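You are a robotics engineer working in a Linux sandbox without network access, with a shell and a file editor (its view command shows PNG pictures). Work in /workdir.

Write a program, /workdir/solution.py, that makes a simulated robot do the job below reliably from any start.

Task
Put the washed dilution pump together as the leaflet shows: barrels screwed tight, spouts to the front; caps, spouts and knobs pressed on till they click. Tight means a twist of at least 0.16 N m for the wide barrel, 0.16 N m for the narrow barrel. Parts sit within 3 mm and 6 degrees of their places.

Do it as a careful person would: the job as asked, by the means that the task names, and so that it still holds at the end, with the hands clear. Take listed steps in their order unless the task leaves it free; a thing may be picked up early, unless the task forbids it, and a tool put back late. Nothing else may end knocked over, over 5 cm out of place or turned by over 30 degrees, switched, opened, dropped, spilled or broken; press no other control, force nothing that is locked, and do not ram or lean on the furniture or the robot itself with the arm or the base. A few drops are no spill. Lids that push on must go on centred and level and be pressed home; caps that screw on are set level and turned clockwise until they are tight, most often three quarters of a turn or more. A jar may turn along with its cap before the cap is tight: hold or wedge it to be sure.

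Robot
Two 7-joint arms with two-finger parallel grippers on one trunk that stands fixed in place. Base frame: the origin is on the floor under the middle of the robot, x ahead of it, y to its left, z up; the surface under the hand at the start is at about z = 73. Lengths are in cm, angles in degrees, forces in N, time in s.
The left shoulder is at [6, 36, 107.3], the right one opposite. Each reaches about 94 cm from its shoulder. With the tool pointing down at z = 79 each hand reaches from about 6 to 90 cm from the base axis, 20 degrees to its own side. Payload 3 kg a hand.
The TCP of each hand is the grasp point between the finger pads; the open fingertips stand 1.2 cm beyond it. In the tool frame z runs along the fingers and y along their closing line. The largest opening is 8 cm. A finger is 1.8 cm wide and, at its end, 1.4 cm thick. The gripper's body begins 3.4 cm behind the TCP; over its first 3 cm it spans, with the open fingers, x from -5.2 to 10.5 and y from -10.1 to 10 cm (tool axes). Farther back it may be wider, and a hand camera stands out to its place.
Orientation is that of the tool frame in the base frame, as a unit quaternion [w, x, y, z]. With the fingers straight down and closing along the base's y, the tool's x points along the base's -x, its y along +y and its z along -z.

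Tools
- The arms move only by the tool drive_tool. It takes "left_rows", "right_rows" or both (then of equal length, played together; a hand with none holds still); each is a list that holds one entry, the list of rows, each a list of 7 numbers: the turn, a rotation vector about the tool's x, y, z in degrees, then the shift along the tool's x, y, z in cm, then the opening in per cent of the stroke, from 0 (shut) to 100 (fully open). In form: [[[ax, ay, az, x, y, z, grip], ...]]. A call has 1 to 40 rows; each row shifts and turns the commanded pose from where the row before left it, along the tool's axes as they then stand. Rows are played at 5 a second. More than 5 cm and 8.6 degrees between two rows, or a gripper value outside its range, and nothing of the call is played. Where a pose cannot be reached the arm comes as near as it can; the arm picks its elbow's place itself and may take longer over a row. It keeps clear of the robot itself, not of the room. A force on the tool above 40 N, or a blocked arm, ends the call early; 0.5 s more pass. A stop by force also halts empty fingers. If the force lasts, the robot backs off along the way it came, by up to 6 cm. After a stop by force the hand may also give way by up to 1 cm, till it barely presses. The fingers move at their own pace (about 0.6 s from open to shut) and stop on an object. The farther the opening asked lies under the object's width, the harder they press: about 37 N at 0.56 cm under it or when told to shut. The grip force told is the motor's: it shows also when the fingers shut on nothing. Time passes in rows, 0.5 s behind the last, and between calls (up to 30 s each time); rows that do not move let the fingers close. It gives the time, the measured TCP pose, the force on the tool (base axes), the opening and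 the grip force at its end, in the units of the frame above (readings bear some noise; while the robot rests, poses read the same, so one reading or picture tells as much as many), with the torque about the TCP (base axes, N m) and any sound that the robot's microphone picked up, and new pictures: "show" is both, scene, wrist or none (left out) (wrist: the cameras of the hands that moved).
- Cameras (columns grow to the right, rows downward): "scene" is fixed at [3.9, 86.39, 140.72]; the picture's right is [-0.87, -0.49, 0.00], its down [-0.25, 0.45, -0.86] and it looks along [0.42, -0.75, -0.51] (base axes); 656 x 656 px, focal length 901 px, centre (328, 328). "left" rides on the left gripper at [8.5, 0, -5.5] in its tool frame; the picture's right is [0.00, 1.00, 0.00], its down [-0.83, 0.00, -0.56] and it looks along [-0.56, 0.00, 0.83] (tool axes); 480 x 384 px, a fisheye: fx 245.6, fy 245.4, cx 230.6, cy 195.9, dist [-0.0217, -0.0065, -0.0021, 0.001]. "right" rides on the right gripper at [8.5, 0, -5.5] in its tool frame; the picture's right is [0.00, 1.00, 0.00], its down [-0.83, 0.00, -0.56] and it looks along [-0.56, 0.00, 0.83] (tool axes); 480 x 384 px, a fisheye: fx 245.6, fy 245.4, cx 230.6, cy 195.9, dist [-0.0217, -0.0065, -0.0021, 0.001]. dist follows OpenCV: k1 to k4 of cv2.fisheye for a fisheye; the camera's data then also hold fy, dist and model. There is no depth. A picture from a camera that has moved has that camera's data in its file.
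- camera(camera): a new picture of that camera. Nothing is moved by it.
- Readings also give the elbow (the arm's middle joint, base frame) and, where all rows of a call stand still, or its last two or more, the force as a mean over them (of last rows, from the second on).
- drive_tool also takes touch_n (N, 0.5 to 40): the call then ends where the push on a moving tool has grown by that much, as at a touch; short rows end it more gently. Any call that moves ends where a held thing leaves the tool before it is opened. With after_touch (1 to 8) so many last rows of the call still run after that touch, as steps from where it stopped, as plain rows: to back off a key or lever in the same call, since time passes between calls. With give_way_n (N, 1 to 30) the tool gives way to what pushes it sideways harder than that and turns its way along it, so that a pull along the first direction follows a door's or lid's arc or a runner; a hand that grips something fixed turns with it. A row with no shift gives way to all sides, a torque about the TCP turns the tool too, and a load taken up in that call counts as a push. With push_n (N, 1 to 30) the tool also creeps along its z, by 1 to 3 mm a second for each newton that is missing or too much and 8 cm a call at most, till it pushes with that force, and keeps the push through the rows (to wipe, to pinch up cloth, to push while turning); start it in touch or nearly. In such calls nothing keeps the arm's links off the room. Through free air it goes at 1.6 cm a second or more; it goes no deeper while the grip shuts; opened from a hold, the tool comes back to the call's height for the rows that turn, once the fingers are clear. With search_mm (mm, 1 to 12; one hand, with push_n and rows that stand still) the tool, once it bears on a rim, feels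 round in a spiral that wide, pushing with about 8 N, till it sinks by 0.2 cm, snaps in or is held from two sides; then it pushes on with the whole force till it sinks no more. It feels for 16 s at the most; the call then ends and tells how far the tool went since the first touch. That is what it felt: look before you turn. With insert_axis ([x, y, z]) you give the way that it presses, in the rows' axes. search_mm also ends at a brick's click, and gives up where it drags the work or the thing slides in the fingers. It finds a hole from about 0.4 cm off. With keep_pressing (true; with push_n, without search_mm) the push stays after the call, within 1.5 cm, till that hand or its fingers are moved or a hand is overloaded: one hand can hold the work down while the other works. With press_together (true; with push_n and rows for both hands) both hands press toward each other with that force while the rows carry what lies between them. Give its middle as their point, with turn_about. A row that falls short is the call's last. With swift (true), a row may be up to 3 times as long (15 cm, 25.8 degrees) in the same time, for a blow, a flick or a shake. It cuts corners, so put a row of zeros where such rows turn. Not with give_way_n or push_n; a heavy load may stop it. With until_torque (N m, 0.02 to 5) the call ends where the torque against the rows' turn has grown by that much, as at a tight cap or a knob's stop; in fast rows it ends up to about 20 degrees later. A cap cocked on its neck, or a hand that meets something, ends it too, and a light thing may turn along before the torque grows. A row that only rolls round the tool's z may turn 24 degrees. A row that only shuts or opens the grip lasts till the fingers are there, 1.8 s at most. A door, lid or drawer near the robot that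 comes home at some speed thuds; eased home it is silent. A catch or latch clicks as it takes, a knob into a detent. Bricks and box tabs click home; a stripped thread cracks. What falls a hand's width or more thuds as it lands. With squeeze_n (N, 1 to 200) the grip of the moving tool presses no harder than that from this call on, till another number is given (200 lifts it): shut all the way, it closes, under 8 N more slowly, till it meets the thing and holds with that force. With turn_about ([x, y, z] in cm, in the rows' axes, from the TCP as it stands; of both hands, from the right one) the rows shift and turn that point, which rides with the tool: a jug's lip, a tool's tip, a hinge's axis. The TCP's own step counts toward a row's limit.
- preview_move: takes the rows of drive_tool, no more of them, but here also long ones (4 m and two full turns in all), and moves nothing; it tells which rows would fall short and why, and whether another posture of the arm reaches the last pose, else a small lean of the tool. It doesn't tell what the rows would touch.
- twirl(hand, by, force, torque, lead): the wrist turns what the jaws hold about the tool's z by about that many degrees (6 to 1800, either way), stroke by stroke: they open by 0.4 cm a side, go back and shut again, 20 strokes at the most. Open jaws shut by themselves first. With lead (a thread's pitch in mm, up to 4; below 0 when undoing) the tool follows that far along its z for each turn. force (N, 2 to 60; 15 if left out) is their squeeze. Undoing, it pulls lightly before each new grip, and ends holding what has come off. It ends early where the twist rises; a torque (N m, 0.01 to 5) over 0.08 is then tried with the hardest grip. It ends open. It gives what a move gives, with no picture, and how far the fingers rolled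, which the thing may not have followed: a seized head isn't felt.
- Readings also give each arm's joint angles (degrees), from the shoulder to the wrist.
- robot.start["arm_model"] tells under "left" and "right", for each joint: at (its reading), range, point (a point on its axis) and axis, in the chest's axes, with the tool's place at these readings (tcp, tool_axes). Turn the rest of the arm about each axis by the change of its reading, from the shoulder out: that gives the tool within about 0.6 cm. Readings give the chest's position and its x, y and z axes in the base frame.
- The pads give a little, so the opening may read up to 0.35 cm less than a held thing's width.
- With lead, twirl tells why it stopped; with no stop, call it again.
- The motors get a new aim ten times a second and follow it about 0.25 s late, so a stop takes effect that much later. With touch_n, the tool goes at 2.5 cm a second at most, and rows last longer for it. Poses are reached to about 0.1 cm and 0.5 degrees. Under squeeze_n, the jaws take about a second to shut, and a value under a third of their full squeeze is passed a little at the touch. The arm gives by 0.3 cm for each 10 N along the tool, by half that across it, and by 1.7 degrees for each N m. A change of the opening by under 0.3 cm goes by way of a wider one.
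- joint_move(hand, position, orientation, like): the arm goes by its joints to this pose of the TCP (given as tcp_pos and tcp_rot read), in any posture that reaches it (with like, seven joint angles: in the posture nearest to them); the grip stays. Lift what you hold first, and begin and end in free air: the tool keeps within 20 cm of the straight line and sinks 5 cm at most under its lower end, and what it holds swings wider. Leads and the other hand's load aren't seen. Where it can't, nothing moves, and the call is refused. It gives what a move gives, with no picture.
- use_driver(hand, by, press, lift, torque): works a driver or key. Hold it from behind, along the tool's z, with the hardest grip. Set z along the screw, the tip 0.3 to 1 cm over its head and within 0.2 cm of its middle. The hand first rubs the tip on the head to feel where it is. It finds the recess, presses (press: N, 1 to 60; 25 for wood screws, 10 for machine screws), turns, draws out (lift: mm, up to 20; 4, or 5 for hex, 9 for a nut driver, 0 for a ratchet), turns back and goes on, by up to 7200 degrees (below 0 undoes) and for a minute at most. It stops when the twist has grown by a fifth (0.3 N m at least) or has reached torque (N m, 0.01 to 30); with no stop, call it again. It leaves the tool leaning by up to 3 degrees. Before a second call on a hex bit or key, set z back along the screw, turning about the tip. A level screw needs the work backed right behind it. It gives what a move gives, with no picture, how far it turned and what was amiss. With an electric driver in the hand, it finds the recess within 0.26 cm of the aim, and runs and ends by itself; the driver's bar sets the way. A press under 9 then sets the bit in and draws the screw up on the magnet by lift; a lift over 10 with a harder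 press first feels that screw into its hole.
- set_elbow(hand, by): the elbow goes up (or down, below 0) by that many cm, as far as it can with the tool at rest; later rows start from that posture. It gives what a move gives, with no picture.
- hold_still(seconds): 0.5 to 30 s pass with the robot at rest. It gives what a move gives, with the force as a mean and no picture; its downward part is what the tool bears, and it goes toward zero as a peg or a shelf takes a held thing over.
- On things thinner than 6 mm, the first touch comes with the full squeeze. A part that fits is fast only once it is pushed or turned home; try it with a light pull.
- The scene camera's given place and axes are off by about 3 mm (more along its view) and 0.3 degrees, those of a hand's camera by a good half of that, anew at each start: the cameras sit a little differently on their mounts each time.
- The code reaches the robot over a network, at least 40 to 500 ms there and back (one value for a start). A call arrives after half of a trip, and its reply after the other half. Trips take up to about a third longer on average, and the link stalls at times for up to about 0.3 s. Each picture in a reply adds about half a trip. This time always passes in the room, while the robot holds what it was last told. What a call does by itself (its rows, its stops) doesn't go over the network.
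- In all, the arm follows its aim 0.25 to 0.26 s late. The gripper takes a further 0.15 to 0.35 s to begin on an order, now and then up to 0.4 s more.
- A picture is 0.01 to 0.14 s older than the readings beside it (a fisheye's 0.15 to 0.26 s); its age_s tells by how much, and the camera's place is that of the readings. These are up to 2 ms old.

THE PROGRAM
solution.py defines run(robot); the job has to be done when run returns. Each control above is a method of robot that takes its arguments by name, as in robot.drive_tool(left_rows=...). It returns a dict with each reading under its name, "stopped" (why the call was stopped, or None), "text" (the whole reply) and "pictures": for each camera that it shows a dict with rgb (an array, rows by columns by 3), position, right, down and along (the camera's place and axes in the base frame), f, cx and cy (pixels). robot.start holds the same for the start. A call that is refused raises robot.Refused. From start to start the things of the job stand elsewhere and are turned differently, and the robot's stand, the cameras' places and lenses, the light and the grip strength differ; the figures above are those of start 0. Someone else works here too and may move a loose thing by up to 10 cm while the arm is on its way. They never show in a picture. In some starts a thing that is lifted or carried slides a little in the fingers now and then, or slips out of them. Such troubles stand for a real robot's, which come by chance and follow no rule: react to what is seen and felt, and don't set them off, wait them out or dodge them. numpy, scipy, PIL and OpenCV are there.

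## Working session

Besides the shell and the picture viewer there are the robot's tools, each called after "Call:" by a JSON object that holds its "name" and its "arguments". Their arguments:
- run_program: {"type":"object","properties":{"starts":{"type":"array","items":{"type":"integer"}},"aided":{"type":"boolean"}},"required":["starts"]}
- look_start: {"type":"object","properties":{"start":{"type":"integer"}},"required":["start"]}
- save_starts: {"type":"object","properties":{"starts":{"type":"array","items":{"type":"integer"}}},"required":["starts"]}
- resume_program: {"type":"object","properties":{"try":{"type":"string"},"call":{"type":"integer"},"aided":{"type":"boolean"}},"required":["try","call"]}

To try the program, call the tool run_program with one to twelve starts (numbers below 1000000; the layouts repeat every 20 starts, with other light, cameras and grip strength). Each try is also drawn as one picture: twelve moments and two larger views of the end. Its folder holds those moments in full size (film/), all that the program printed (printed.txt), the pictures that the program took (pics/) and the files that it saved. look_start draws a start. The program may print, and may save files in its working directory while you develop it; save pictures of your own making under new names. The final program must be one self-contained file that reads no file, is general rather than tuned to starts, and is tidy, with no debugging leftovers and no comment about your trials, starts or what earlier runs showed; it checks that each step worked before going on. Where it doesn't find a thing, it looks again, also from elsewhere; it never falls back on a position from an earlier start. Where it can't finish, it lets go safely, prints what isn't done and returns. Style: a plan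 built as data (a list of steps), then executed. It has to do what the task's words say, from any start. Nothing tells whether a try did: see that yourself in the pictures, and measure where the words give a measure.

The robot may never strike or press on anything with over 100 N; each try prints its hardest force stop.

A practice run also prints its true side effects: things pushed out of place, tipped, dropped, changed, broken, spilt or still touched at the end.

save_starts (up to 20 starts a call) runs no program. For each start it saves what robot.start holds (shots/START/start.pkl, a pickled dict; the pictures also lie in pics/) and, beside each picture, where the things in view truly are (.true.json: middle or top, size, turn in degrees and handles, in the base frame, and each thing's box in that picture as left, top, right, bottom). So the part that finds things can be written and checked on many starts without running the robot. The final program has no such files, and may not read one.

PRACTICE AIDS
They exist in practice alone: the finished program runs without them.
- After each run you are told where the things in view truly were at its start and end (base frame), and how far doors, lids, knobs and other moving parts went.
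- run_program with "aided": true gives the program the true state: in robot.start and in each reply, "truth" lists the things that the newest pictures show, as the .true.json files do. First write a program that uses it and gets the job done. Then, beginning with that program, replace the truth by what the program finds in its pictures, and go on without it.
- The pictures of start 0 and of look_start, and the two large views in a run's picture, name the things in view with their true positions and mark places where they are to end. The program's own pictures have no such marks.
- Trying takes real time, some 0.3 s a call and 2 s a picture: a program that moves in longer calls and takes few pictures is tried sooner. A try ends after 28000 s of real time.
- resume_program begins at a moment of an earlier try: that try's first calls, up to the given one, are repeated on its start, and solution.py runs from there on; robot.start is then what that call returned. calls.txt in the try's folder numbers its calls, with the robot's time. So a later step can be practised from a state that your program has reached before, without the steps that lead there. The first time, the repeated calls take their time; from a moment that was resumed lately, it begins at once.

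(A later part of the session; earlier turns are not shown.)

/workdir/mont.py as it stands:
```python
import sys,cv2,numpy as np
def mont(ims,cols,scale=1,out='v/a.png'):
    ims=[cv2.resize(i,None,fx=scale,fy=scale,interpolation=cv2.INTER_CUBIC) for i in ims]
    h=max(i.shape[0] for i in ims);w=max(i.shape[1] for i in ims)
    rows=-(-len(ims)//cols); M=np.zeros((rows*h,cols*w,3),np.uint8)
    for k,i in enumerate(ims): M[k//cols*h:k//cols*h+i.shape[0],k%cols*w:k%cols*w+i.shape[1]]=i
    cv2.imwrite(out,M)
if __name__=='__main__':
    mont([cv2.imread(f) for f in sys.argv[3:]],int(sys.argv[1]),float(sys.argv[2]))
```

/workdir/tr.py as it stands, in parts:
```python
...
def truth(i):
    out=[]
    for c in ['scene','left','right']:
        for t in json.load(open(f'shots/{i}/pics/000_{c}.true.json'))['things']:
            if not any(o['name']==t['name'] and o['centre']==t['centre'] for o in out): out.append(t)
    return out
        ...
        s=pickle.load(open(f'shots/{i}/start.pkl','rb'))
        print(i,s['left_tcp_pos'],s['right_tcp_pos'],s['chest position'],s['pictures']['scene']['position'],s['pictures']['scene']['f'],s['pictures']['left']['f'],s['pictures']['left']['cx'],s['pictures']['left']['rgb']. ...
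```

View /workdir/v/a.png

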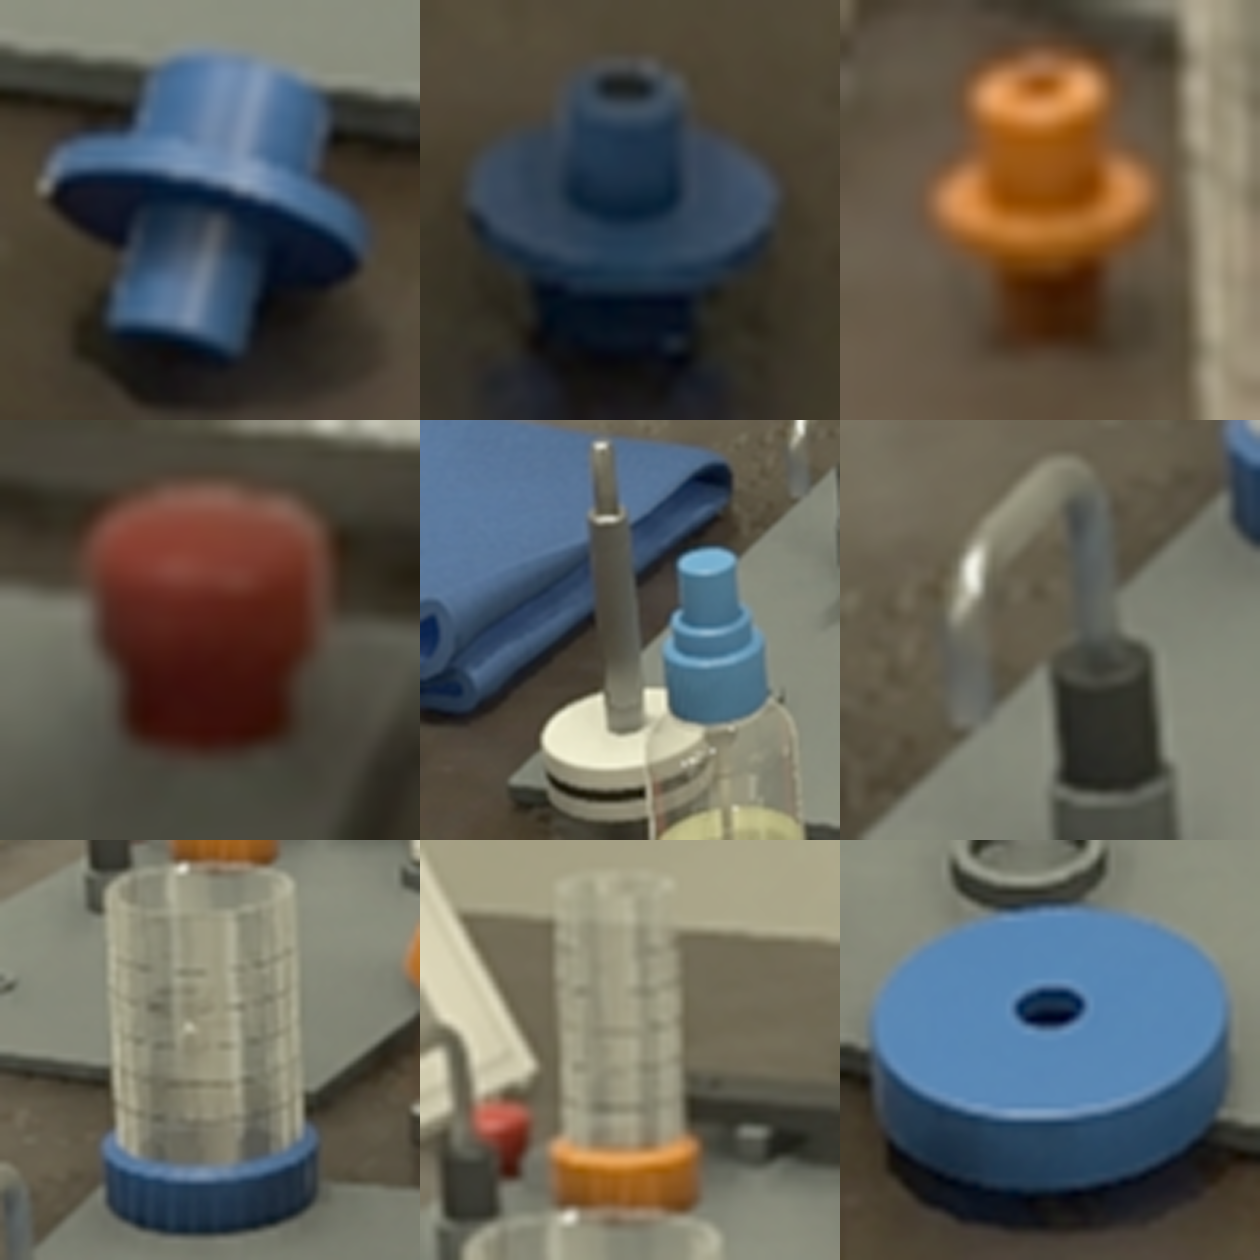

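```bash
mkdir -p /workdir/dev; cd /workdir; cat > dev/lab.py <<'E'
import os, sys, time, pickle
import numpy as np, cv2
from scipy.spatial.transform import Rotation as Rot
np.set_printoptions(precision=2,suppress=True,linewidth=160)
DOWN=np.diag([-1.,1,-1])
def rot(ax,a): return Rot.from_euler(ax,a,degrees=True).as_matrix()
def ori(yaw,pitch=0,roll=0): return rot('z',yaw)@DOWN@rot('y',pitch)@rot('x',roll)
def pose(r,h):
    q=r[h+'_tcp_rot']; return np.array(r[h+'_tcp_pos']), Rot.from_quat([q[1],q[2],q[3],q[0]]).as_matrix()
CAM=np.array([8.5,0,-5.5]); AL=np.array([-.562,0,.827])
class Lab:
    def __init__(s,robot):
        s.robot=robot; s.r=robot.start; s.shots=[]; s.g={h:min(100,max(0,s.r[h+'_opening']/8*100)) for h in('left','right')}
        for h in s.g:
            if s.r[h+'_grip_force']>3: s.g[h]=0
        s.truth={}
        s.upd(s.r)
    def upd(s,r):
        s.r=r; seen={}
        for t in r.get('truth') or []:
            k=seen.get(t['name'],0); seen[t['name']]=k+1; s.truth[t['name']+('2' if k else '')]=t
        if r.get('pictures'): s.shots.append(r)
        return r
    def pose(s,h): return pose(s.r,h)
    def rep(s,h,tag=''):
        r=s.r; p,R=s.pose(h)
        extra=[l for l in r['text'].split('\n') if not l.startswith(('clock','left','right','chest'))]
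        print(tag,h[0],r['clock'],p,'F',r[h+'_ft_force'],'T',r[h+'_ft_torque'],'o',r[h+'_opening'],r[h+'_grip_force'],r['stopped'] or '',*extra)
    def rows(s,h,rows,tag='',**k):
        r=s.upd(s.robot.drive_tool(**{h+'_rows':[[[float(x) for x in w] for w in rows]]},**k)); s.g[h]=rows[-1][6]
        if tag: s.rep(h,tag)
        return r
    def go(s,h,p,R=None,g=None,step=3,rest=0,tag='',**k):
        p0,R0=s.pose(h); R=R0 if R is None else R; p=np.array(p,float); g=s.g[h] if g is None else g
        rv=Rot.from_matrix(R0.T@R).as_rotvec()
        n=min(40-rest,max(1,int(np.ceil(max(np.linalg.norm(p-p0)/step,np.degrees(np.linalg.norm(rv))/8)))))
        rows=[]
        for i in range(n):
            Ri=R0@Rot.from_rotvec(rv*i/n).as_matrix()
            rows.append([*np.degrees(rv/n),*(Ri.T@(p-p0)/n),g])
        rows+=[[0]*6+[g]]*rest
        r=s.rows(h,rows,**k)
        p1,R1=s.pose(h); s.err=(p1-p,np.degrees(Rot.from_matrix(R1@R.T).as_rotvec()))
        if tag: s.rep(h,tag)
        if not r['stopped'] and (np.linalg.norm(s.err[0])>.4 or np.linalg.norm(s.err[1])>1.5): print('  off',*s.err)
        return r
    def exact(s,h,p,R=None,**k):
        R=s.pose(h)[1] if R is None else R
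        s.go(h,p,R,rest=2); return s.go(h,p,R,rest=2,**k)
    def rel(s,h,d,**k): return s.go(h,s.pose(h)[0]+np.array(d),**k)
    def grip(s,h,g,n=1,**k): return s.rows(h,[[0]*6+[g]]*n,**k)
    def over(s,h,p,R,z=93,**k):
        p0,R0=s.pose(h)
        if p0[2]<z-.5: s.go(h,[p0[0],p0[1],z],R0)
        s.go(h,[p[0],p[1],max(z,p[2])],R)
        return s.go(h,p,R,rest=2,**k)
    def look(s,h,target,yaw,dist,pitch=0,z=93):
        R=ori(yaw,pitch); return s.over(h,np.array(target)-R@(CAM+AL*dist),R,z=z,show='wrist')
    def cam(s,c):
        r=s.robot.camera(camera=c); q=dict(s.r); q['pictures']=r['pictures']; q['truth']=r.get('truth'); s.upd(q); return q
    def save(s): pickle.dump(s.shots,open('shots.pkl','wb'))
E
cat > solution.py <<'E'
import sys; sys.path.insert(0,'/workdir/dev')
from lab import *
def run(robot):
    L=Lab(robot); h='right'
    def P(): 
        p,R=L.pose(h); print(L.r['clock'],p,np.degrees(Rot.from_matrix(R@DOWN.T).as_rotvec()))
    P()
    for rows in ([[0,0,0,-4,0,0,100]]*3,[[0]*6+[100]],[[0]*6+[100]]*3,[[0,0,0,4,0,0,100]]*3,[[0]*6+[100]],[[0,0,0,0,4,0,100]]*3+[[0]*6+[100]]*3,[[0,0,0,0,-4,0,100]]*3+[[0]*6+[100]]*3,[[0,0,8,4,0,0,100]]+[[0]*6+[100]]*3,[[0,0,0,.05,0,0,100]],[[0,0,0,.05,0,0,100]],[[0,0,0,.05,0,0,100]],[[0,0,0,.05,0,0,100]],[[0]*6+[100]]*3):
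        L.rows(h,rows); P()
    r=robot.preview_move(right_rows=[[[0,0,0,-45,10,20,100]]]); print(r)
    r=robot.preview_move(right_rows=[[[0,0,0,-15,10,20,100]]]); print(r)
    for yaw,pitch in((0,0),(-60,0),(-120,0),(60,0),(0,-25),(-90,20)):
        L.look(h,[51,-7,78],yaw,19,pitch,z=88)
    L.over(h,[45,-25,98],ori(0))
    h='left'
    def show(name,z,yaw=0,w=100):
        c=np.array(L.truth[name]['centre']); 
        L.over(h,[c[0],c[1],z],ori(yaw),g=w); L.exact(h,[c[0],c[1],z],ori(yaw),show='wrist')
        L.grip(h,0,squeeze_n=15,tag=name)
        L.over(h,[50,12,100],ori(0),z=100,show='wrist',tag='up')
        R=ori(0,0); 
        # right camera looks along +y
        R=np.array([[0,0,1.],[1,0,0],[0,1,0]]).T
        return c
    L.save()
E
```

```text
(no output)
```

Call:
{"name": "run_program", "arguments": {"starts": [0], "aided": true}}

```text
start 0: the program ran to its end; ended at 52 s after 31 calls; force stops 0; side effects: none; picture: runs/004_start0/film.png
truly, at the start (base frame, cm): large valve ball middle [28.8, 16.4, 73.9], turned -174.0 degrees; blue valve cage middle [41.3, 9.0, 74.3], turned 38.0 degrees; wide plunger middle [34.2, 4.6, 77.7], turned -109.0 degrees; small valve ball middle [65.4, -14.4, 74.4], turned 41.0 degrees; orange valve cage middle [77.5, 8.5, 74.3], turned -55.0 degrees; narrow plunger middle [67.7, -18.0, 78.5], turned 176.0 degrees; handle bar middle [71.7, -24.3, 75.2], turned 176.0 degrees; wide barrel middle [59.5, 14.8, 78.0], turned -106.0 degrees; blue barrel cap middle [70.0, 16.5, 73.6], turned -97.0 degrees; spout middle [60.0, 26.3, 77.2], turned 180.0 degrees; red knob middle [55.2, 41.9, 73.9], turned 101.0 degrees; narrow barrel middle [76.2, -18.6, 78.0], turned 176.0 degrees; orange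 barrel cap middle [69.8, 1.2, 74.4], turned 45.0 degrees; spout middle [77.8, -10.1, 77.2], turned 176.0 degrees; red knob middle [69.0, -5.1, 74.7], turned 109.0 degrees; white spray button middle [51.2, -35.5, 83.9], slid to -0.0 (shut 0.0, open 0.5)
truly, at the end (base frame, cm): large valve ball middle [28.8, 16.4, 73.9], turned -174.0 degrees; blue valve cage middle [41.3, 9.0, 74.3], turned 38.0 degrees; wide plunger middle [34.2, 4.6, 77.7], turned -109.0 degrees; small valve ball middle [65.4, -14.4, 74.4], turned 41.0 degrees; orange valve cage middle [77.5, 8.5, 74.3], turned -55.0 degrees; narrow plunger middle [67.7, -18.0, 78.5], turned 176.0 degrees; handle bar middle [71.7, -24.3, 75.2], turned 176.0 degrees; wide barrel middle [59.5, 14.8, 78.0], turned -106.0 degrees; blue barrel cap middle [70.0, 16.5, 73.6], turned -97.0 degrees; spout middle [60.0, 26.3, 77.2], turned 180.0 degrees; red knob middle [55.2, 41.9, 73.9], turned 101.0 degrees; narrow barrel middle [76.2, -18.6, 78.0], turned 176.0 degrees; orange barrel cap middle [69.8, 1.2, 74.4], turned 45.0 degrees; spout middle [77.8, -10.1, 77.2], turned 176.0 degrees; red knob middle [69.0, -5.1, 74.7], turned 109.0 degrees; white spray button middle [51.2, -35.5, 83.9], slid to -0.0 (shut 0.0, open 0.5)
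truly, parts that move: white spray button slides from 0 (shut) to 5 (open) mm: -0 at the start, -0 to -0 on the way, -0 at the end; purple spray button slides from 0 (shut) to 5 (open) mm: -0 at the start, -0 to -0 on the way, -0 at the end
{'name': 'white spray button', 'centre': [51.2, -35.5, 83.9], 'handles': [[51.2, -35.5, 84.5]], 'moves': 'slides', 'axis': [0.0, 0.0, -1.0], 'now': -0.0, 'shut_open': [0.0, 0.5]}], 'pictures': {}}
{'stopped': None, 'text': 'every row is in reach', 'every row is in reach': '', 'truth': [{'name': 'large valve ball', 'centre': [28.8, 16.4, 73.9], 'size': [1.8, 1.8, 1.8], 'yaw': -174.0, 'tilt': 0, 'foot_top_z': [73.0, 74.8]}, {'name': 'blue valve cage', 'centre': [41.3, 9.0, 74.3], 'size': [3.1, 3.1, 2.7], 'yaw': 38.0, 'tilt': 0, 'foot_top_z': [73.0, 75.7]}, {'name': 'wide plunger', 'centre': [34.2, 4.6, 77.7], 'size': [4.0, 4.0, 9.4], 'yaw': -109.0, 'tilt': 0, 'foot_top_z': [73.0, 82.3]}, {'name': 'small valve ball', 'centre': [65.4, -14.4, 74.4], 'size': [1.2, 1.2, 1.2], 'yaw': 41.0, 'tilt': 0, 'foot_top_z': [73.8, 75.0]}, {'name': 'orange valve cage', 'centre': [77.5, 8.5, 74.3], 'size': [2.1, 2.1, 2.7], 'yaw': -55.0, 'tilt': 0, 'foot_top_z': [73.0, 75.7]}, {'name': 'narrow plunger', 'centre': [67.7, -18.0, 78.5], 'size': [2.3, 2.3, 9.4], 'yaw': 176.0, 'tilt': 0, 'foot_top_z': [73.8, 83.1]}, {'name': 'handle bar', 'centre': [71.7, -24.3, 75.2], 'size': [15.0, 2.4, 0.8], 'yaw': 176.0, 'tilt': 0, 'foot_top_z': [74.8, 75.6]}, {'name': 'wide barrel', 'centre': [59.5, 14.8, 78.0], 'size': [5.4, 5.4, 8.5], 'yaw': -106.0, 'tilt': 0, 'foot_top_z': [73.8, 82.3]}, {'name': 'blue barrel cap', 'centre': [70.0, 16.5, 73.6], 'size': [5.4, 5.4, 1.3], 'yaw': -97.0, 'tilt': 0, 'foot_top_z': [73.0, 74.3]}, {'name': 'spout', 'centre': [60.0, 26.3, 77.2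], 'size': [1.5, 5.3, 6.6], 'yaw': 180.0, 'tilt': 4, 'foot_top_z': [73.7, 80.7]}, {'name': 'red knob', 'centre': [55.2, 41.9, 73.9], 'size': [2.1, 2.1, 1.9], 'yaw': 101.0, 'tilt': 180, 'foot_top_z': [73.0, 74.9]}, {'name': 'narrow barrel', 'centre': [76.2, -18.6, 78.0], 'size': [3.6, 3.6, 8.5], 'yaw': 176.0, 'tilt': 0, 'foot_top_z': [73.8, 82.3]}, {'name': 'orange barrel cap', 'centre': [69.8, 1.2, 74.4], 'size': [3.6, 3.6, 1.3], 'yaw': 45.0, 'tilt': 0, 'foot_top_z': [73.8, 75.1]}, {'name': 'spout', 'centre': [77.8, -10.1, 77.2], 'size': [1.5, 5.3, 6.6], 'yaw': 176.0, 'tilt': 4, 'foot_top_z': [73.7, 80.7]}, {'name': 'red knob', 'centre': [69.0, -5.1, 74.7], 'size': [2.1, 2.1, 1.9], 'yaw': 109.0, 'tilt': 0, 'foot_top_z': [73.8, 75.7]}, {'name': 'white spray button', 'centre': [51.2, -35.5, 83.9], 'handles': [[51.2, -35.5, 84.5]], 'moves': 'slides', 'axis': [0.0, 0.0, -1.0], 'now': -0.0, 'shut_open': [0.0, 0.5]}], 'pictures': {}}
```

```bash
cd /workdir; cut -c1-330 runs/004_start0/printed.txt
```

```text
0.0 [ 49.77 -20.42  98.8 ] [ 0.    0.   -0.11]
1.4 [ 61.69 -20.4   98.85] [0.   0.23 0.  ]
2.3 [ 61.69 -20.39  98.84] [ 0.    0.   -0.11]
3.7 [ 61.69 -20.39  98.84] [ 0.    0.   -0.11]
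5.2 [ 49.62 -20.31  98.79] [ 0.   -0.23 -0.11]
6.2 [ 49.63 -20.3   98.8 ] [0. 0. 0.]
8.2 [49.63 -8.42 98.57] [0. 0. 0.]
10.2 [ 49.52 -20.24  98.65] [0. 0. 0.]
11.7 [ 45.47 -20.39  98.66] [ 0.    0.11 -8.02]
12.7 [ 45.47 -20.39  98.66] [ 0.    0.11 -8.02]
13.7 [ 45.47 -20.39  98.66] [ 0.    0.11 -8.02]
14.7 [ 45.56 -20.36  98.76] [ 0.    0.11 -7.91]
15.6 [ 45.5  -20.41  98.75] [ 0.    0.11 -7.91]
17.0 [ 45.5  -20.41  98.75] [ 0.    0.11 -7.91]
{'stopped': None, 'text': 'right hand would fall short: row 1 (row 1: the arm is stretched; short by 7.8 cm and 0.0 degrees; no clear posture reaches the last pose from here)', 'right hand would fall short': 'row 1 (row 1: the arm is stretched; short by 7.8 cm and 0.0 degrees; no clear posture reaches the last pose from here)', 
{'stopped': None, 'text': 'every row is in reach', 'every row is in reach': '', 'truth': [{'name': 'large valve ball', 'centre': [28.8, 16.4, 73.9], 'size': [1.8, 1.8, 1.8], 'yaw': -174.0, 'tilt': 0, 'foot_top_z': [73.0, 74.8]}, {'name': 'blue valve cage', 'centre': [41.3, 9.0, 74.3], 'size': [3.1, 3.1, 2.7], 'yaw': 38.0, 'tilt'
```

```bash
cd /workdir; python3 mont.py 3 1 $(ls runs/004_start0/pics/*.png | grep -v 000_); cat > solution.py <<'E'
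import sys; sys.path.insert(0,'/workdir/dev')
from lab import *
sys.stdout=open('log.txt','w',buffering=1)
def run(robot):
    L=Lab(robot); h='right'
    L.over(h,[70,-2,80],ori(0),show='wrist')
    def P(): 
        p,R=L.pose(h); print(L.r['clock'],p,np.degrees(Rot.from_matrix(R@DOWN.T).as_rotvec()),L.r['right_joint angles'])
    P()
    for d in [(0,.04,0)]*8+[(0,-.04,0)]*8+[(0,1,0),(0,-1,0),(0,-1,0),(0,1,0)]+[(.1,0,0)]*3+[(-.1,0,0)]*3:
        L.rows(h,[[0,0,0,*d,100]]+[[0]*6+[100]]*2,show='wrist'); P()
    L.save()
E
```

```text
(no output)
```

View /workdir/v/a.png

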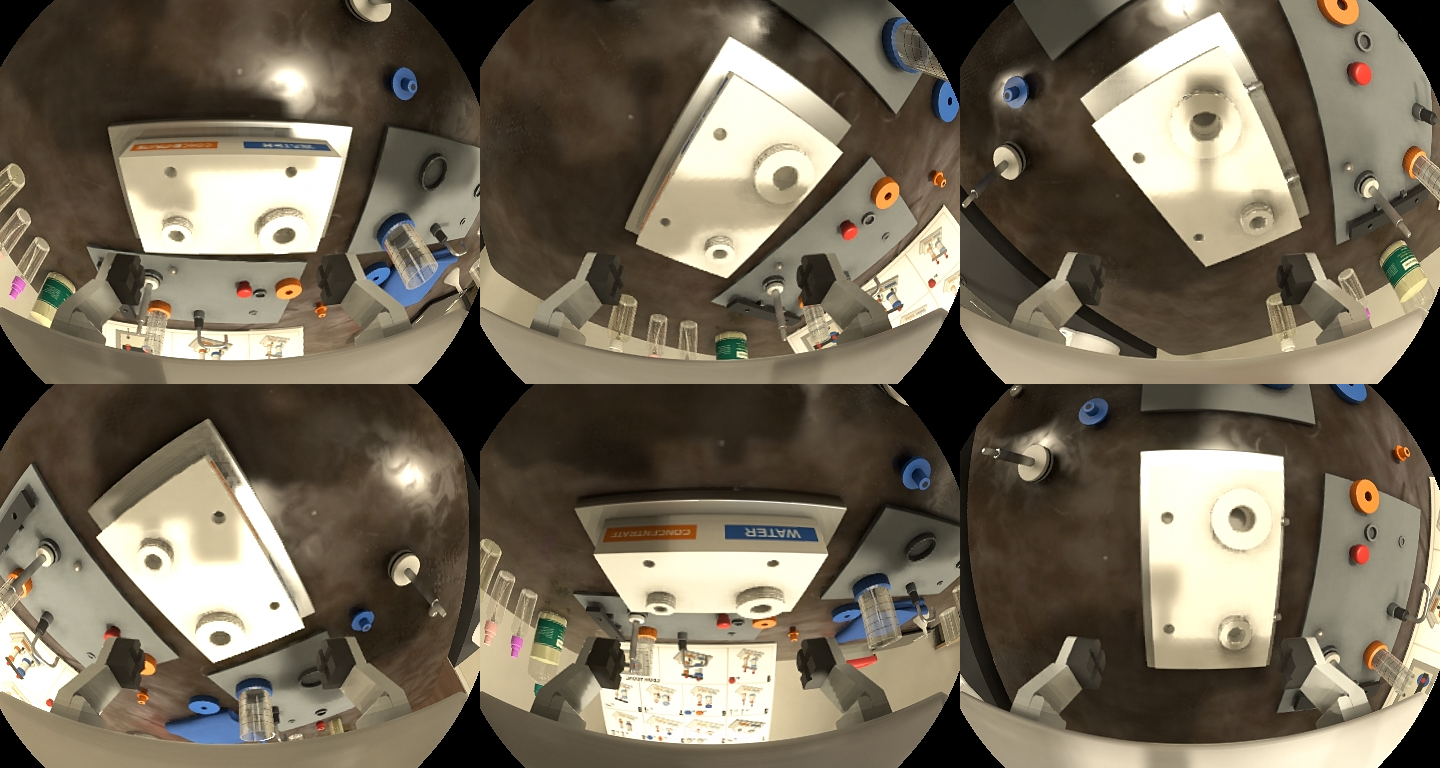

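Call:
{"name": "run_program", "arguments": {"starts": [0]}}

```text
start 0: the program ran to its end; ended at 44 s after 28 calls; force stops 0; side effects: none; picture: runs/005_start0/film.png
truly, at the start (base frame, cm): large valve ball middle [28.8, 16.4, 73.9], turned -174.0 degrees; blue valve cage middle [41.3, 9.0, 74.3], turned 38.0 degrees; wide plunger middle [34.2, 4.6, 77.7], turned -109.0 degrees; small valve ball middle [65.4, -14.4, 74.4], turned 41.0 degrees; orange valve cage middle [77.5, 8.5, 74.3], turned -55.0 degrees; narrow plunger middle [67.7, -18.0, 78.5], turned 176.0 degrees; handle bar middle [71.7, -24.3, 75.2], turned 176.0 degrees; wide barrel middle [59.5, 14.8, 78.0], turned -106.0 degrees; blue barrel cap middle [70.0, 16.5, 73.6], turned -97.0 degrees; spout middle [60.0, 26.3, 77.2], turned 180.0 degrees; red knob middle [55.2, 41.9, 73.9], turned 101.0 degrees; narrow barrel middle [76.2, -18.6, 78.0], turned 176.0 degrees; orange barrel cap middle [69.8, 1.2, 74.4], turned 45.0 degrees; spout middle [77.8, -10.1, 77.2], turned 176.0 degrees; red knob middle [69.0, -5.1, 74.7], turned 109.0 degrees; white spray button middle [51.2, -35.5, 83.9], slid to -0.0 (shut 0.0, open 0.5)
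truly, at the end (base frame, cm): large valve ball middle [28.8, 16.4, 73.9], turned -174.0 degrees; blue valve cage middle [41.3, 9.0, 74.3], turned 38.0 degrees; wide plunger middle [34.2, 4.6, 77.7], turned -109.0 degrees; small valve ball middle [65.4, -14.4, 74.4], turned 41.0 degrees; orange valve cage middle [77.5, 8.5, 74.3], turned -55.0 degrees; narrow plunger middle [67.7, -18.0, 78.5], turned 176.0 degrees; handle bar middle [71.7, -24.3, 75.2], turned 176.0 degrees; wide barrel middle [59.5, 14.8, 78.0], turned -106.0 degrees; blue barrel cap middle [70.0, 16.5, 73.6], turned -97.0 degrees; spout middle [60.0, 26.3, 77.2], turned 180.0 degrees; red knob middle [55.2, 41.9, 73.9], turned 101.0 degrees; narrow barrel middle [76.2, -18.6, 78.0], turned 176.0 degrees; orange barrel cap middle [69.8, 1.2, 74.4], turned 45.0 degrees; spout middle [77.8, -10.1, 77.2], turned 176.0 degrees; red knob middle [69.0, -5.1, 74.7], turned 109.0 degrees; second pump board middle [72.6, -12.5, 74.1], turned 176.0 degrees
truly, parts that move: white spray button slides from 0 (shut) to 5 (open) mm: -0 at the start, -0 to -0 on the way, -0 at the end
```

```bash
cd /workdir; cat > dev/cam.py <<'E'
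import numpy as np, cv2, pickle
from scipy.spatial.transform import Rotation as Rot
np.set_printoptions(precision=3,suppress=True,linewidth=160)
class V:
    def __init__(s,p):
        s.rgb=p['rgb']; s.pos=np.array(p['position'],float); s.R=np.array([p['right'],p['down'],p['along']],float).T
        s.f=np.array([p['f'],p.get('fy',p['f'])]); s.c=np.array([p['cx'],p['cy']]); s.k=p.get('dist')
    def proj(s,P):
        q=(np.asarray(P)-s.pos)@s.R
        if s.k is None: return q[...,:2]/q[...,2:]*s.f+s.c-.5
        r=np.hypot(q[...,0],q[...,1])+1e-12; t=np.arctan2(r,q[...,2]); t2=t*t; k=s.k
        return q[...,:2]*(t*(1+t2*(k[0]+t2*(k[1]+t2*(k[2]+t2*k[3]))))/r)[...,None]*s.f+s.c
    def ray(s,uv):
        m=(np.asarray(uv,float)-s.c)/s.f; d=np.linalg.norm(m,axis=-1)+1e-12; t=d.copy(); k=s.k
        for _ in range(8): t2=t*t; t=d/(1+t2*(k[0]+t2*(k[1]+t2*(k[2]+t2*k[3]))))
        return np.concatenate([m*(np.sin(t)/d)[...,None],np.cos(t)[...,None]],-1)@s.R.T
    def onz(s,uv,z):
        d=s.ray(uv); return s.pos+d*((z-s.pos[2])/d[...,2])[...,None]
    def ortho(s,x0,x1,y0,y1,z,res):
        X,Y=np.meshgrid(np.arange(x1,x0,-res),np.arange(y1,y0,-res),indexing='ij')
        uv=s.proj(np.stack([X,Y,np.full_like(X,z)],-1)).astype(np.float32)
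        return cv2.remap(s.rgb,uv[...,0],uv[...,1],cv2.INTER_CUBIC)
def load(run,cam=None):
    import glob
    S=pickle.load(open(glob.glob(f'/workdir/runs/{run}*/shots.pkl')[0],'rb')); return S
E
cat > t.py <<'E'
import sys; sys.path.insert(0,'dev')
from cam import *
S=load('005')[1:]
vs=[V(r['pictures']['right']) for r in S]
def cen(v):
    a=v.rgb.astype(float); out=[]
    for c in ([69,-5.1,75],[69.8,1.2,74.8]):
        u=v.proj(np.array(c)).round().astype(int); sub=a[u[1]-45:u[1]+45,u[0]-45:u[0]+45]
        m=np.clip(((sub[...,0]-sub[...,2])/(sub.sum(-1)+30)-.08)/.12,0,1); yy,xx=np.mgrid[-45:45,-45:45]; m*=np.hypot(xx,yy)<44
        out.append(v.onz(u+[(m*xx).sum()/m.sum(),(m*yy).sum()/m.sum()],c[2])[:2])
    return np.concatenate(out)
c0=cen(vs[0])
for r,v in zip(S,vs): print(np.array(r['right_tcp_pos'])-S[0]['right_tcp_pos'],v.pos-vs[0].pos,np.degrees(Rot.from_matrix(v.R@vs[0].R.T).as_rotvec()).round(2),(cen(v)-c0).round(2),r['right_joint angles'])
E
python3 t.py
```

```text
[0. 0. 0.] [0. 0. 0.] [ 0. -0.  0.] [0. 0. 0. 0.] [22.9, 51.5, 6.5, 81.1, -6.9, 47.8, 31.6]
[-0.02  0.   -0.1 ] [ 0.   -0.01 -0.1 ] [-0.01 -0.   -0.  ] [-0.   -0.   -0.   -0.02] [22.9, 51.6, 6.5, 81.0, -6.9, 47.8, 31.6]
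[-0.02  0.01 -0.09] [ 0.   -0.01 -0.1 ] [-0.01 -0.   -0.  ] [-0.01 -0.   -0.01 -0.03] [22.9, 51.6, 6.5, 81.0, -6.9, 47.8, 31.6]
[ 0.05  0.14 -0.21] [ 0.03  0.14 -0.2 ] [0.02 0.01 0.  ] [-0.01  0.   -0.01 -0.02] [23.0, 51.9, 6.5, 80.7, -6.9, 47.9, 31.7]
[ 0.06  0.14 -0.21] [ 0.03  0.14 -0.2 ] [0.02 0.   0.  ] [-0.01  0.   -0.01 -0.02] [23.0, 51.9, 6.5, 80.7, -6.9, 47.9, 31.7]
[ 0.06  0.14 -0.2 ] [ 0.03  0.14 -0.2 ] [0.02 0.   0.  ] [-0.01  0.   -0.01 -0.02] [23.0, 51.9, 6.5, 80.7, -6.9, 47.9, 31.7]
[-0.02  0.21 -0.2 ] [-0.01  0.22 -0.23] [0. 0. 0.] [-0.04 -0.02 -0.03 -0.02] [23.1, 51.9, 6.5, 80.7, -6.9, 47.9, 31.8]
[-0.02  0.21 -0.21] [-0.01  0.21 -0.23] [0. 0. 0.] [-0.03 -0.02 -0.03 -0.03] [23.1, 51.9, 6.5, 80.7, -6.9, 47.9, 31.8]
[-0.02  0.21 -0.21] [-0.01  0.22 -0.23] [0. 0. 0.] [-0.04 -0.02 -0.03 -0.02] [23.1, 51.9, 6.5, 80.7, -6.9, 47.9, 31.8]
[-0.02  0.21 -0.21] [-0.01  0.21 -0.23] [0. 0. 0.] [-0.03 -0.02 -0.03 -0.02] [23.1, 51.9, 6.5, 80.7, -6.9, 47.9, 31.8]
[-0.11  0.17 -0.22] [-0.09  0.15 -0.21] [ 0.01 -0.    0.01] [-0.05 -0.03 -0.03 -0.03] [23.1, 51.7, 6.5, 81.0, -6.9, 47.7, 31.8]
[-0.11  0.18 -0.23] [-0.1   0.15 -0.22] [-0.    0.    0.01] [-0.03 -0.02 -0.03 -0.03] [23.1, 51.7, 6.5, 81.0, -6.9, 47.7, 31.8]
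[-0.07  0.09 -0.21] [-0.06  0.09 -0.21] [0.   0.   0.01] [-0.04 -0.02 -0.02 -0.01] [23.0, 51.7, 6.5, 81.0, -6.9, 47.7, 31.7]
[-0.02 -0.02 -0.11] [-0.03 -0.01 -0.08] [ 0.02 -0.    0.  ] [-0.04  0.01 -0.03 -0.02] [22.9, 51.6, 6.5, 81.0, -6.8, 47.8, 31.6]
[-0.02 -0.02 -0.11] [-0.03 -0.01 -0.09] [0.02 0.   0.  ] [-0.04  0.01 -0.03 -0.02] [22.9, 51.6, 6.5, 81.0, -6.8, 47.8, 31.6]
[-0.02 -0.02 -0.11] [-0.03 -0.01 -0.09] [0.02 0.   0.  ] [-0.03  0.01 -0.02 -0.01] [22.9, 51.6, 6.5, 81.0, -6.8, 47.8, 31.6]
[-0.02 -0.02 -0.11] [-0.03 -0.01 -0.09] [0.02 0.   0.01] [-0.03  0.01 -0.02 -0.01] [22.9, 51.6, 6.5, 81.0, -6.8, 47.8, 31.6]
[-0.08  0.91 -0.18] [-0.06  0.92 -0.18] [ 0.01  0.03 -0.01] [-0.06 -0.03 -0.05 -0.01] [23.6, 52.4, 6.5, 79.6, -6.9, 48.4, 32.2]
[-0.07 -0.05 -0.18] [-0.05 -0.05 -0.16] [ 0.02 -0.02  0.  ] [-0.02 -0.02  0.   -0.02] [22.9, 51.5, 6.4, 81.3, -6.8, 47.6, 31.6]
[-0.08 -1.01 -0.27] [-0.04 -0.99 -0.26] [ 0.03 -0.   -0.01] [-0.02 -0.06  0.01 -0.05] [22.2, 50.8, 6.4, 82.7, -6.8, 46.8, 31.0]
[-0.04  0.02 -0.28] [-0.02 -0.02 -0.28] [ 0.01  0.02 -0.  ] [-0.02 -0.04 -0.01 -0.04] [23.0, 51.7, 6.4, 81.0, -6.8, 47.6, 31.6]
[-0.1  -0.05 -0.25] [-0.1  -0.05 -0.25] [ 0.01 -0.02  0.02] [-0.04 -0.02 -0.03 -0.03] [22.9, 51.5, 6.4, 81.4, -6.8, 47.5, 31.6]
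[-0.1  -0.05 -0.26] [-0.11 -0.04 -0.26] [ 0.01 -0.01  0.02] [-0.03 -0.   -0.03 -0.02] [22.9, 51.5, 6.4, 81.4, -6.8, 47.5, 31.6]
[-0.34 -0.06 -0.17] [-0.33 -0.08 -0.16] [ 0.01 -0.01  0.01] [-0.02  0.01 -0.03 -0.01] [23.0, 51.0, 6.4, 82.1, -6.8, 47.2, 31.7]
[-0.33 -0.06 -0.17] [-0.33 -0.08 -0.16] [ 0.   -0.01  0.01] [-0.02  0.01 -0.03 -0.02] [23.0, 51.0, 6.4, 82.1, -6.8, 47.2, 31.7]
[-0.19 -0.12 -0.18] [-0.21 -0.11 -0.15] [ 0.01 -0.    0.01] [-0.03  0.01 -0.03 -0.  ] [22.9, 51.2, 6.4, 81.8, -6.8, 47.4, 31.6]
[-0.12 -0.06 -0.15] [-0.12 -0.06 -0.14] [ 0.01  0.   -0.01] [-0.04 -0.02 -0.01 -0.02] [22.9, 51.4, 6.4, 81.4, -6.8, 47.5, 31.6]
```

```bash
cd /workdir; cat > solution.py <<'E'
import sys; sys.path.insert(0,'/workdir/dev')
from lab import *
sys.stdout=open('log.txt','w',buffering=1)
def run(robot):
    L=Lab(robot); T=dict(L.truth)
    Q=np.array([50,0,100.])
    def viewer(o):
        s=1 if o=='right' else -1
        L.go(o,[55,-25*s,102],ori(0)); L.go(o,Q+[8.5,-5.5*s,0],rot('x',90*s)@DOWN)
    def show(h,name,z,yaw=0,w=60,up=1,xy=None,far=0):
        o='left' if h=='right' else 'right'; s=1 if h=='left' else -1
        c=np.array(T[name]['centre']) if xy is None else xy; p=[c[0],c[1],z]
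        L.over(h,p,ori(yaw),g=w,z=92)
        L.exact(h,p,ori(yaw),show='wrist')
        L.grip(h,0,squeeze_n=20,tag=name,show='wrist')
        L.rel(h,[0,0,14]); L.go(h,Q+[0,14*s,up],ori(-90*s))
        L.go(h,Q+[0,far*s,up],rest=2); L.cam(o)
        L.go(h,Q+[0,-2*s,up+7],rest=2); L.cam(o)
        L.go(h,Q+[0,14*s,up+2]); L.go(h,[p[0],p[1],92],ori(yaw)); L.exact(h,[p[0],p[1],z+2]); L.go(h,[p[0],p[1],z-.3],step=.5,touch_n=4,tag='down')
        L.grip(h,w); L.rel(h,[0,0,12])
    viewer('right')
    show('left','blue valve cage',75.9); show('left','orange valve cage',75.9); show('left','blue barrel cap',74.5,w=90,yaw=90)
    show('left','wide plunger',80.5,up=4,far=1); show('left','wide barrel',81.5,w=100,up=4,far=1); show('left','spout',80.7,up=3,yaw=90)
    L.go('left',[50,30,104],ori(0)); L.go('right',[55,-25,102],ori(0)); viewer('left')
    show('right','red knob2',75.9); show('right','orange barrel cap',75.3,w=80); show('right','narrow plunger',81.5,up=4,yaw=90); show('right','narrow barrel',82.5,up=4,yaw=0,w=80)
    show('right','handle bar',75.6,yaw=-4,up=-2,far=3,w=50)
    L.save()
E
```

```text
(no output)
```

Call:
{"name": "run_program", "arguments": {"starts": [0], "aided": true}}

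```text
start 0: the program ran to its end; ended at 391 s after 208 calls; force stops 8, the hardest at 63 N; side effects: none; picture: runs/006_start0/film.png
truly, at the start (base frame, cm): large valve ball middle [28.8, 16.4, 73.9], turned -174.0 degrees; blue valve cage middle [41.3, 9.0, 74.3], turned 38.0 degrees; wide plunger middle [34.2, 4.6, 77.7], turned -109.0 degrees; small valve ball middle [65.4, -14.4, 74.4], turned 41.0 degrees; orange valve cage middle [77.5, 8.5, 74.3], turned -55.0 degrees; narrow plunger middle [67.7, -18.0, 78.5], turned 176.0 degrees; handle bar middle [71.7, -24.3, 75.2], turned 176.0 degrees; wide barrel middle [59.5, 14.8, 78.0], turned -106.0 degrees; blue barrel cap middle [70.0, 16.5, 73.6], turned -97.0 degrees; spout middle [60.0, 26.3, 77.2], turned 180.0 degrees; red knob middle [55.2, 41.9, 73.9], turned 101.0 degrees; narrow barrel middle [76.2, -18.6, 78.0], turned 176.0 degrees; orange barrel cap middle [69.8, 1.2, 74.4], turned 45.0 degrees; spout middle [77.8, -10.1, 77.2], turned 176.0 degrees; red knob middle [69.0, -5.1, 74.7], turned 109.0 degrees; white spray button middle [51.2, -35.5, 83.9], slid to -0.0 (shut 0.0, open 0.5)
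truly, at the end (base frame, cm): large valve ball middle [28.8, 16.4, 73.9], turned -174.0 degrees; blue valve cage middle [41.2, 9.2, 74.3], turned 41.0 degrees; wide plunger middle [34.2, 4.7, 77.7], turned -110.0 degrees; small valve ball middle [65.5, -14.3, 74.4], turned 41.0 degrees; orange valve cage middle [77.6, 8.4, 74.3], turned -30.0 degrees; narrow plunger middle [67.7, -17.8, 78.5], turned 176.0 degrees; handle bar middle [71.7, -24.4, 75.2], turned 176.0 degrees; wide barrel middle [58.3, 6.7, 76.0], turned -119.0 degrees; blue barrel cap middle [70.0, 16.5, 73.6], turned -97.0 degrees; spout middle [60.0, 26.3, 77.2], turned -180.0 degrees; red knob middle [55.2, 41.9, 73.9], turned 101.0 degrees; narrow barrel middle [76.2, -18.4, 78.0], turned 179.0 degrees; orange barrel cap middle [69.4, 1.3, 74.4], turned 46.0 degrees; spout middle [77.8, -9.9, 77.2], turned 176.0 degrees; red knob middle [69.1, -5.1, 74.7], turned 109.0 degrees; teal cap middle [74.4, -38.9, 88.3], turned 160.0 degrees
truly, parts that move: white spray button slides from 0 (shut) to 5 (open) mm: -0 at the start, -0 to -0 on the way, -0 at the end; blue spray button slides from 0 (shut) to 5 (open) mm: -0 at the start, -0 to -0 on the way, -0 at the end; flip lid of the solution bottle turns from 0 (shut) to 150 (open) degrees: -0 at the start, -0 to -0 on the way, -0 at the end
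```

```bash
cd /workdir; cut -c1-260 runs/006_start0/log.txt
```

```text
blue valve cage l 15.1 [41.31  8.9  75.84] F [0.7, 0.5, 0.4] T [0.02, 0.0, 0.0] o 1.18 19.7 
down l 35.7 [41.43  9.21 75.83] F [-0.3, 0.0, 0.9] T [-0.01, -0.01, 0.0] o 1.2 19.8 stopped in row 5 (left hand): the force on the tool changed by as much as was asked; the commanded pose now lies on the row's line, as far along as the tool got stopped in row 
orange valve cage l 51.1 [77.48  8.47 75.88] F [-0.7, 0.6, -0.2] T [-0.03, 0.0, 0.01] o 1.19 20.1 
down l 71.7 [77.6   8.46 75.91] F [1.0, 0.5, 0.0] T [-0.04, -0.01, -0.02] o 1.17 18.7 stopped in row 5 (left hand): the force on the tool changed by as much as was asked; the commanded pose now lies on the row's line, as far along as the tool got stopped in ro
blue barrel cap l 87.5 [70.73 16.5  78.33] F [1.2, 0.8, 1.5] T [-0.06, 0.21, 0.01] o 0.0 28.4  stops so far: 3, the hardest at 63 N
  off [0.15 0.02 1.8 ] [-0.97  3.41 -0.4 ]
down l 111.5 [70.23 16.59 78.24] F [0.5, 0.4, -0.2] T [-0.03, -0.03, 0.04] o 0.0 0.1 stopped in row 2 (left hand): the force on the tool changed by as much as was asked; the commanded pose now lies on the row's line, as far along as the tool got stops so far: 
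wide plunger l 126.9 [34.25  4.52 80.54] F [-0.6, -0.4, 0.4] T [-0.03, 0.0, 0.02] o 0.93 22.0  stops so far: 4, the hardest at 63 N
down l 147.6 [34.3   4.69 80.54] F [-0.3, 0.8, 0.6] T [-0.02, -0.02, -0.02] o 0.93 22.7 stopped in row 5 (left hand): the force on the tool changed by as much as was asked; the commanded pose now lies on the row's line, as far along as the tool got stops so fa
wide barrel l 160.7 [59.47 14.83 81.56] F [-0.4, -0.4, 0.1] T [0.02, 0.01, 0.0] o 4.81 18.6  stops so far: 4, the hardest at 63 N
down l 180.6 [59.4  14.77 81.35] F [0.1, 0.2, 0.2] T [0.01, -0.04, -0.01] o 0.05 0.0  stops so far: 4, the hardest at 63 N
spout l 195.9 [59.94 26.27 80.62] F [0.4, 0.7, -0.5] T [-0.01, -0.03, 0.01] o 0.5 18.9  stops so far: 4, the hardest at 63 N
  off [ 6.38  8.21 -5.54] [   0.29   -0.29 -118.24]
  off [ 6.12 21.45 -5.22] [ 0.   -0.   -0.58]
  off [  5.89  22.87 -11.8 ] [-0.11  0.03 -0.47]
  off [ 4.76  5.92 -5.63] [ 0.06  0.22 -0.83]
down l 214.0 [60.09 26.3  80.62] F [-1.2, 0.6, -0.2] T [-0.05, 0.01, -0.03] o 0.5 19.2 stopped in row 5 (left hand): the force on the tool changed by as much as was asked; the commanded pose now lies on the row's line, as far along as the tool got stops so far
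red knob2 r 239.0 [69.01 -5.13 75.92] F [0.1, -0.4, -0.4] T [0.0, -0.02, -0.01] o 2.0 18.9  stops so far: 4, the hardest at 63 N
down r 259.7 [69.11 -5.18 75.85] F [-0.6, 0.2, 0.5] T [-0.02, -0.04, 0.03] o 2.0 18.6 stopped in row 5 (right hand): the force on the tool changed by as much as was asked; the commanded pose now lies on the row's line, as far along as the tool got stops so far
  off [0.17 0.17 0.32] [-0.11 -0.57  0.23]
  off [0.18 0.15 0.33] [ 0.   -0.11  0.23]
orange barrel cap r 274.6 [70.08  0.62 75.58] F [-0.1, -9.1, 19.0] T [-0.44, -0.03, -0.1] o 3.67 17.2  stops so far: 4, the hardest at 63 N
  off [-0.34  0.24 -1.05] [0.69 0.57 0.8 ]
  off [-0.08 -0.04 10.57] [ 0.11 -0.11 -0.34]
  off [-0.08 -0.03 10.53] [ 0.11 -0.11 -0.34]
down r 288.9 [69.73  1.26 86.99] F [-0.2, 0.1, -0.9] T [0.01, -0.02, 0.0] o 3.65 18.2  stops so far: 8, the hardest at 63 N
  off [-0.07  0.06 11.99] [0. 0. 0.]
narrow plunger r 303.0 [ 67.68 -18.06  81.41] F [-0.3, -0.4, 0.3] T [0.0, -0.02, 0.0] o 0.9 23.2  stops so far: 8, the hardest at 63 N
down r 321.6 [ 67.73 -17.98  81.42] F [-0.4, -0.4, -0.8] T [0.03, -0.02, -0.01] o 0.9 23.5 stopped in row 5 (right hand): the force on the tool changed by as much as was asked; the commanded pose now lies on the row's line, as far along as the tool got stops s
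narrow barrel r 335.3 [ 76.25 -18.68  82.53] F [-0.4, -0.4, -0.1] T [0.0, 0.01, -0.03] o 2.86 18.2  stops so far: 8, the hardest at 63 N
  off [ 0.39 -0.1  -0.12] [-0.11 -0.11  0.11]
down r 355.6 [ 76.23 -18.52  82.53] F [-0.7, -0.3, -1.0] T [0.0, 0.01, 0.01] o 2.82 18.8 stopped in row 5 (right hand): the force on the tool changed by as much as was asked; the commanded pose now lies on the row's line, as far along as the tool got stops so 
handle bar r 367.1 [ 71.67 -24.22  75.61] F [-0.5, -0.9, 0.0] T [0.03, -0.02, -0.02] o 2.34 18.6  stops so far: 8, the hardest at 63 N
down r 387.6 [ 71.64 -24.39  75.62] F [-1.2, -0.5, -0.2] T [0.01, -0.01, -0.03] o 2.34 19.2 stopped in row 5 (right hand): the force on the tool changed by as much as was asked; the commanded pose now lies on the row's line, as far along as the tool got stops 
```

View /workdir/runs/006_start0/film.png

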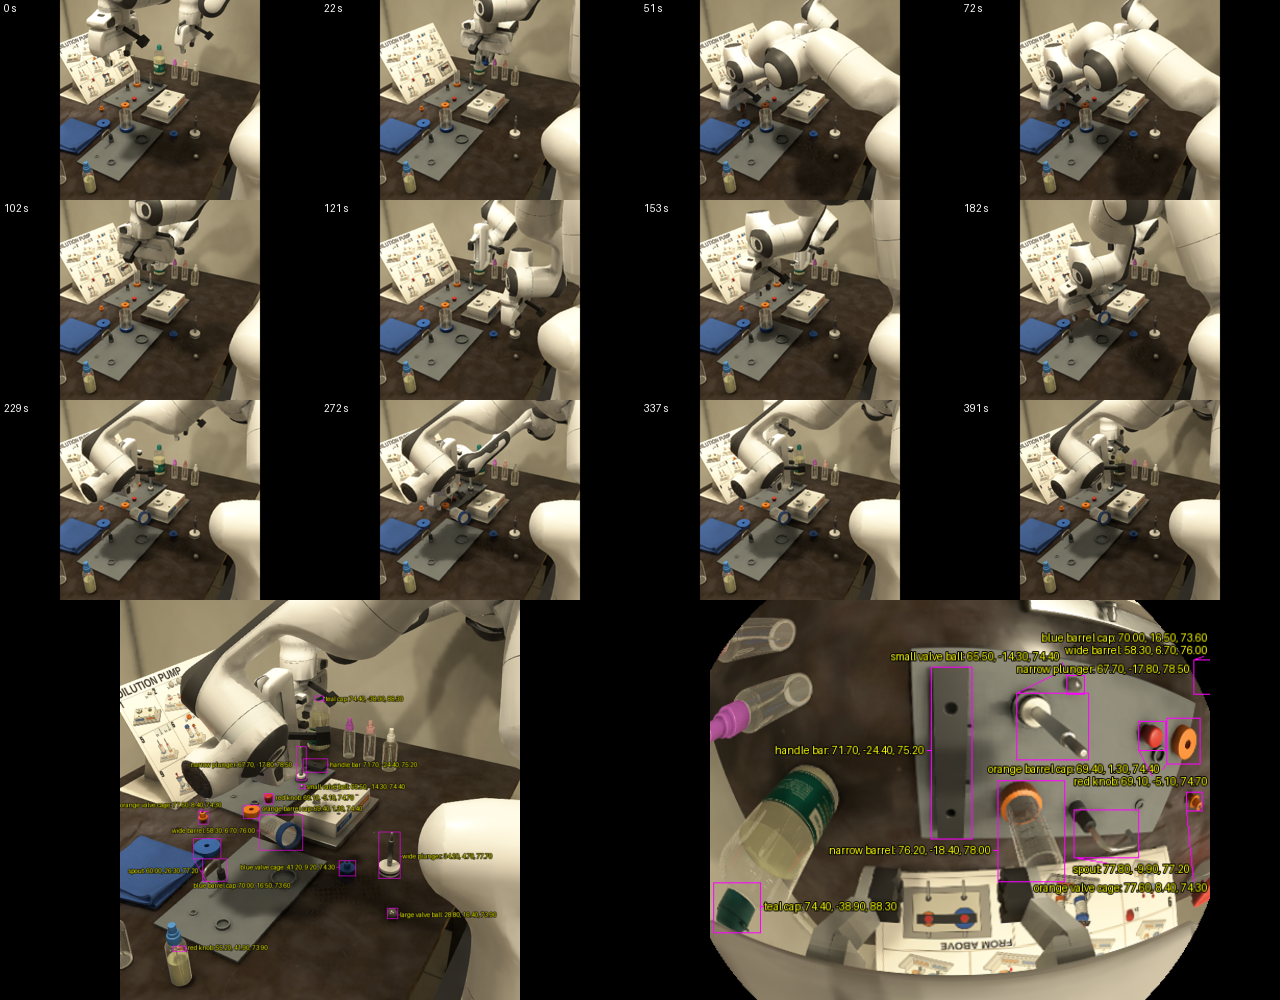

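```bash
cd /workdir; cat > t.py <<'E'
import sys; sys.path.insert(0,'dev')
from cam import *
from mont import mont
S=load('006')[1:]
ims=[]
def side(i,half,zc,sc):
    r=S[i]; o=list(r['pictures'])[0]; h='left' if o=='right' else 'right'; v=V(r['pictures'][o]); p=np.array(r[h+'_tcp_pos'])
    Z,X=np.meshgrid(np.arange(half,-half,-1/sc),np.arange(-half,half,1/sc),indexing='ij')
    uv=v.proj(p+np.stack([X,0*X,Z+zc],-1)).astype(np.float32)
    im=cv2.remap(v.rgb,uv[...,0],uv[...,1],cv2.INTER_CUBIC)[...,::-1]; im=(255*(im/255.)**.7).astype(np.uint8)
    for k in np.arange(-10,10,.5):
        y=int((half+zc-k)*sc); cv2.line(im,(0,y),(8 if k%1 else 20,y),(0,255,0),1)
        if k%1==0: cv2.putText(im,str(int(k)),(22,y+4),0,.4,(0,255,0))
        x=int((half+k)*sc); cv2.line(im,(x,im.shape[0]),(x,im.shape[0]-(8 if k%1 else 20)),(0,255,0),1)
    print(i,v.pos-p); ims.append(im)
for k in (0,1,6): side(4*k+2,2.5,-1.2,80)
for k in (0,1,6): side(4*k+3,2.5,-1.2,80)
side(4*3+2,5,-3,40);side(4*8+2,5,-3,40);side(4*9+2,5,-4.5,40)
side(4*3+3,5,-3,40);side(4*10+3,7,-2,200/7);side(4*9+3,5,-4.5,40)
mont(ims,3)
E
python3 t.py
```

```text
2 [  0.3  -10.89  -0.85]
6 [  0.02 -11.17  -1.05]
26 [-0.27 10.77 -0.87]
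3 [ 0.16 -9.27 -8.21]
7 [ 0.11 -9.08 -8.16]
27 [-0.05  8.94 -7.85]
14 [  0.12 -11.99  -4.12]
34 [-3.74  9.07 -2.07]
38 [-3.48  9.09 -2.25]
15 [  0.13  -9.05 -11.04]
43 [-3.62  7.23 -3.12]
39 [-3.42  7.27 -9.18]
```

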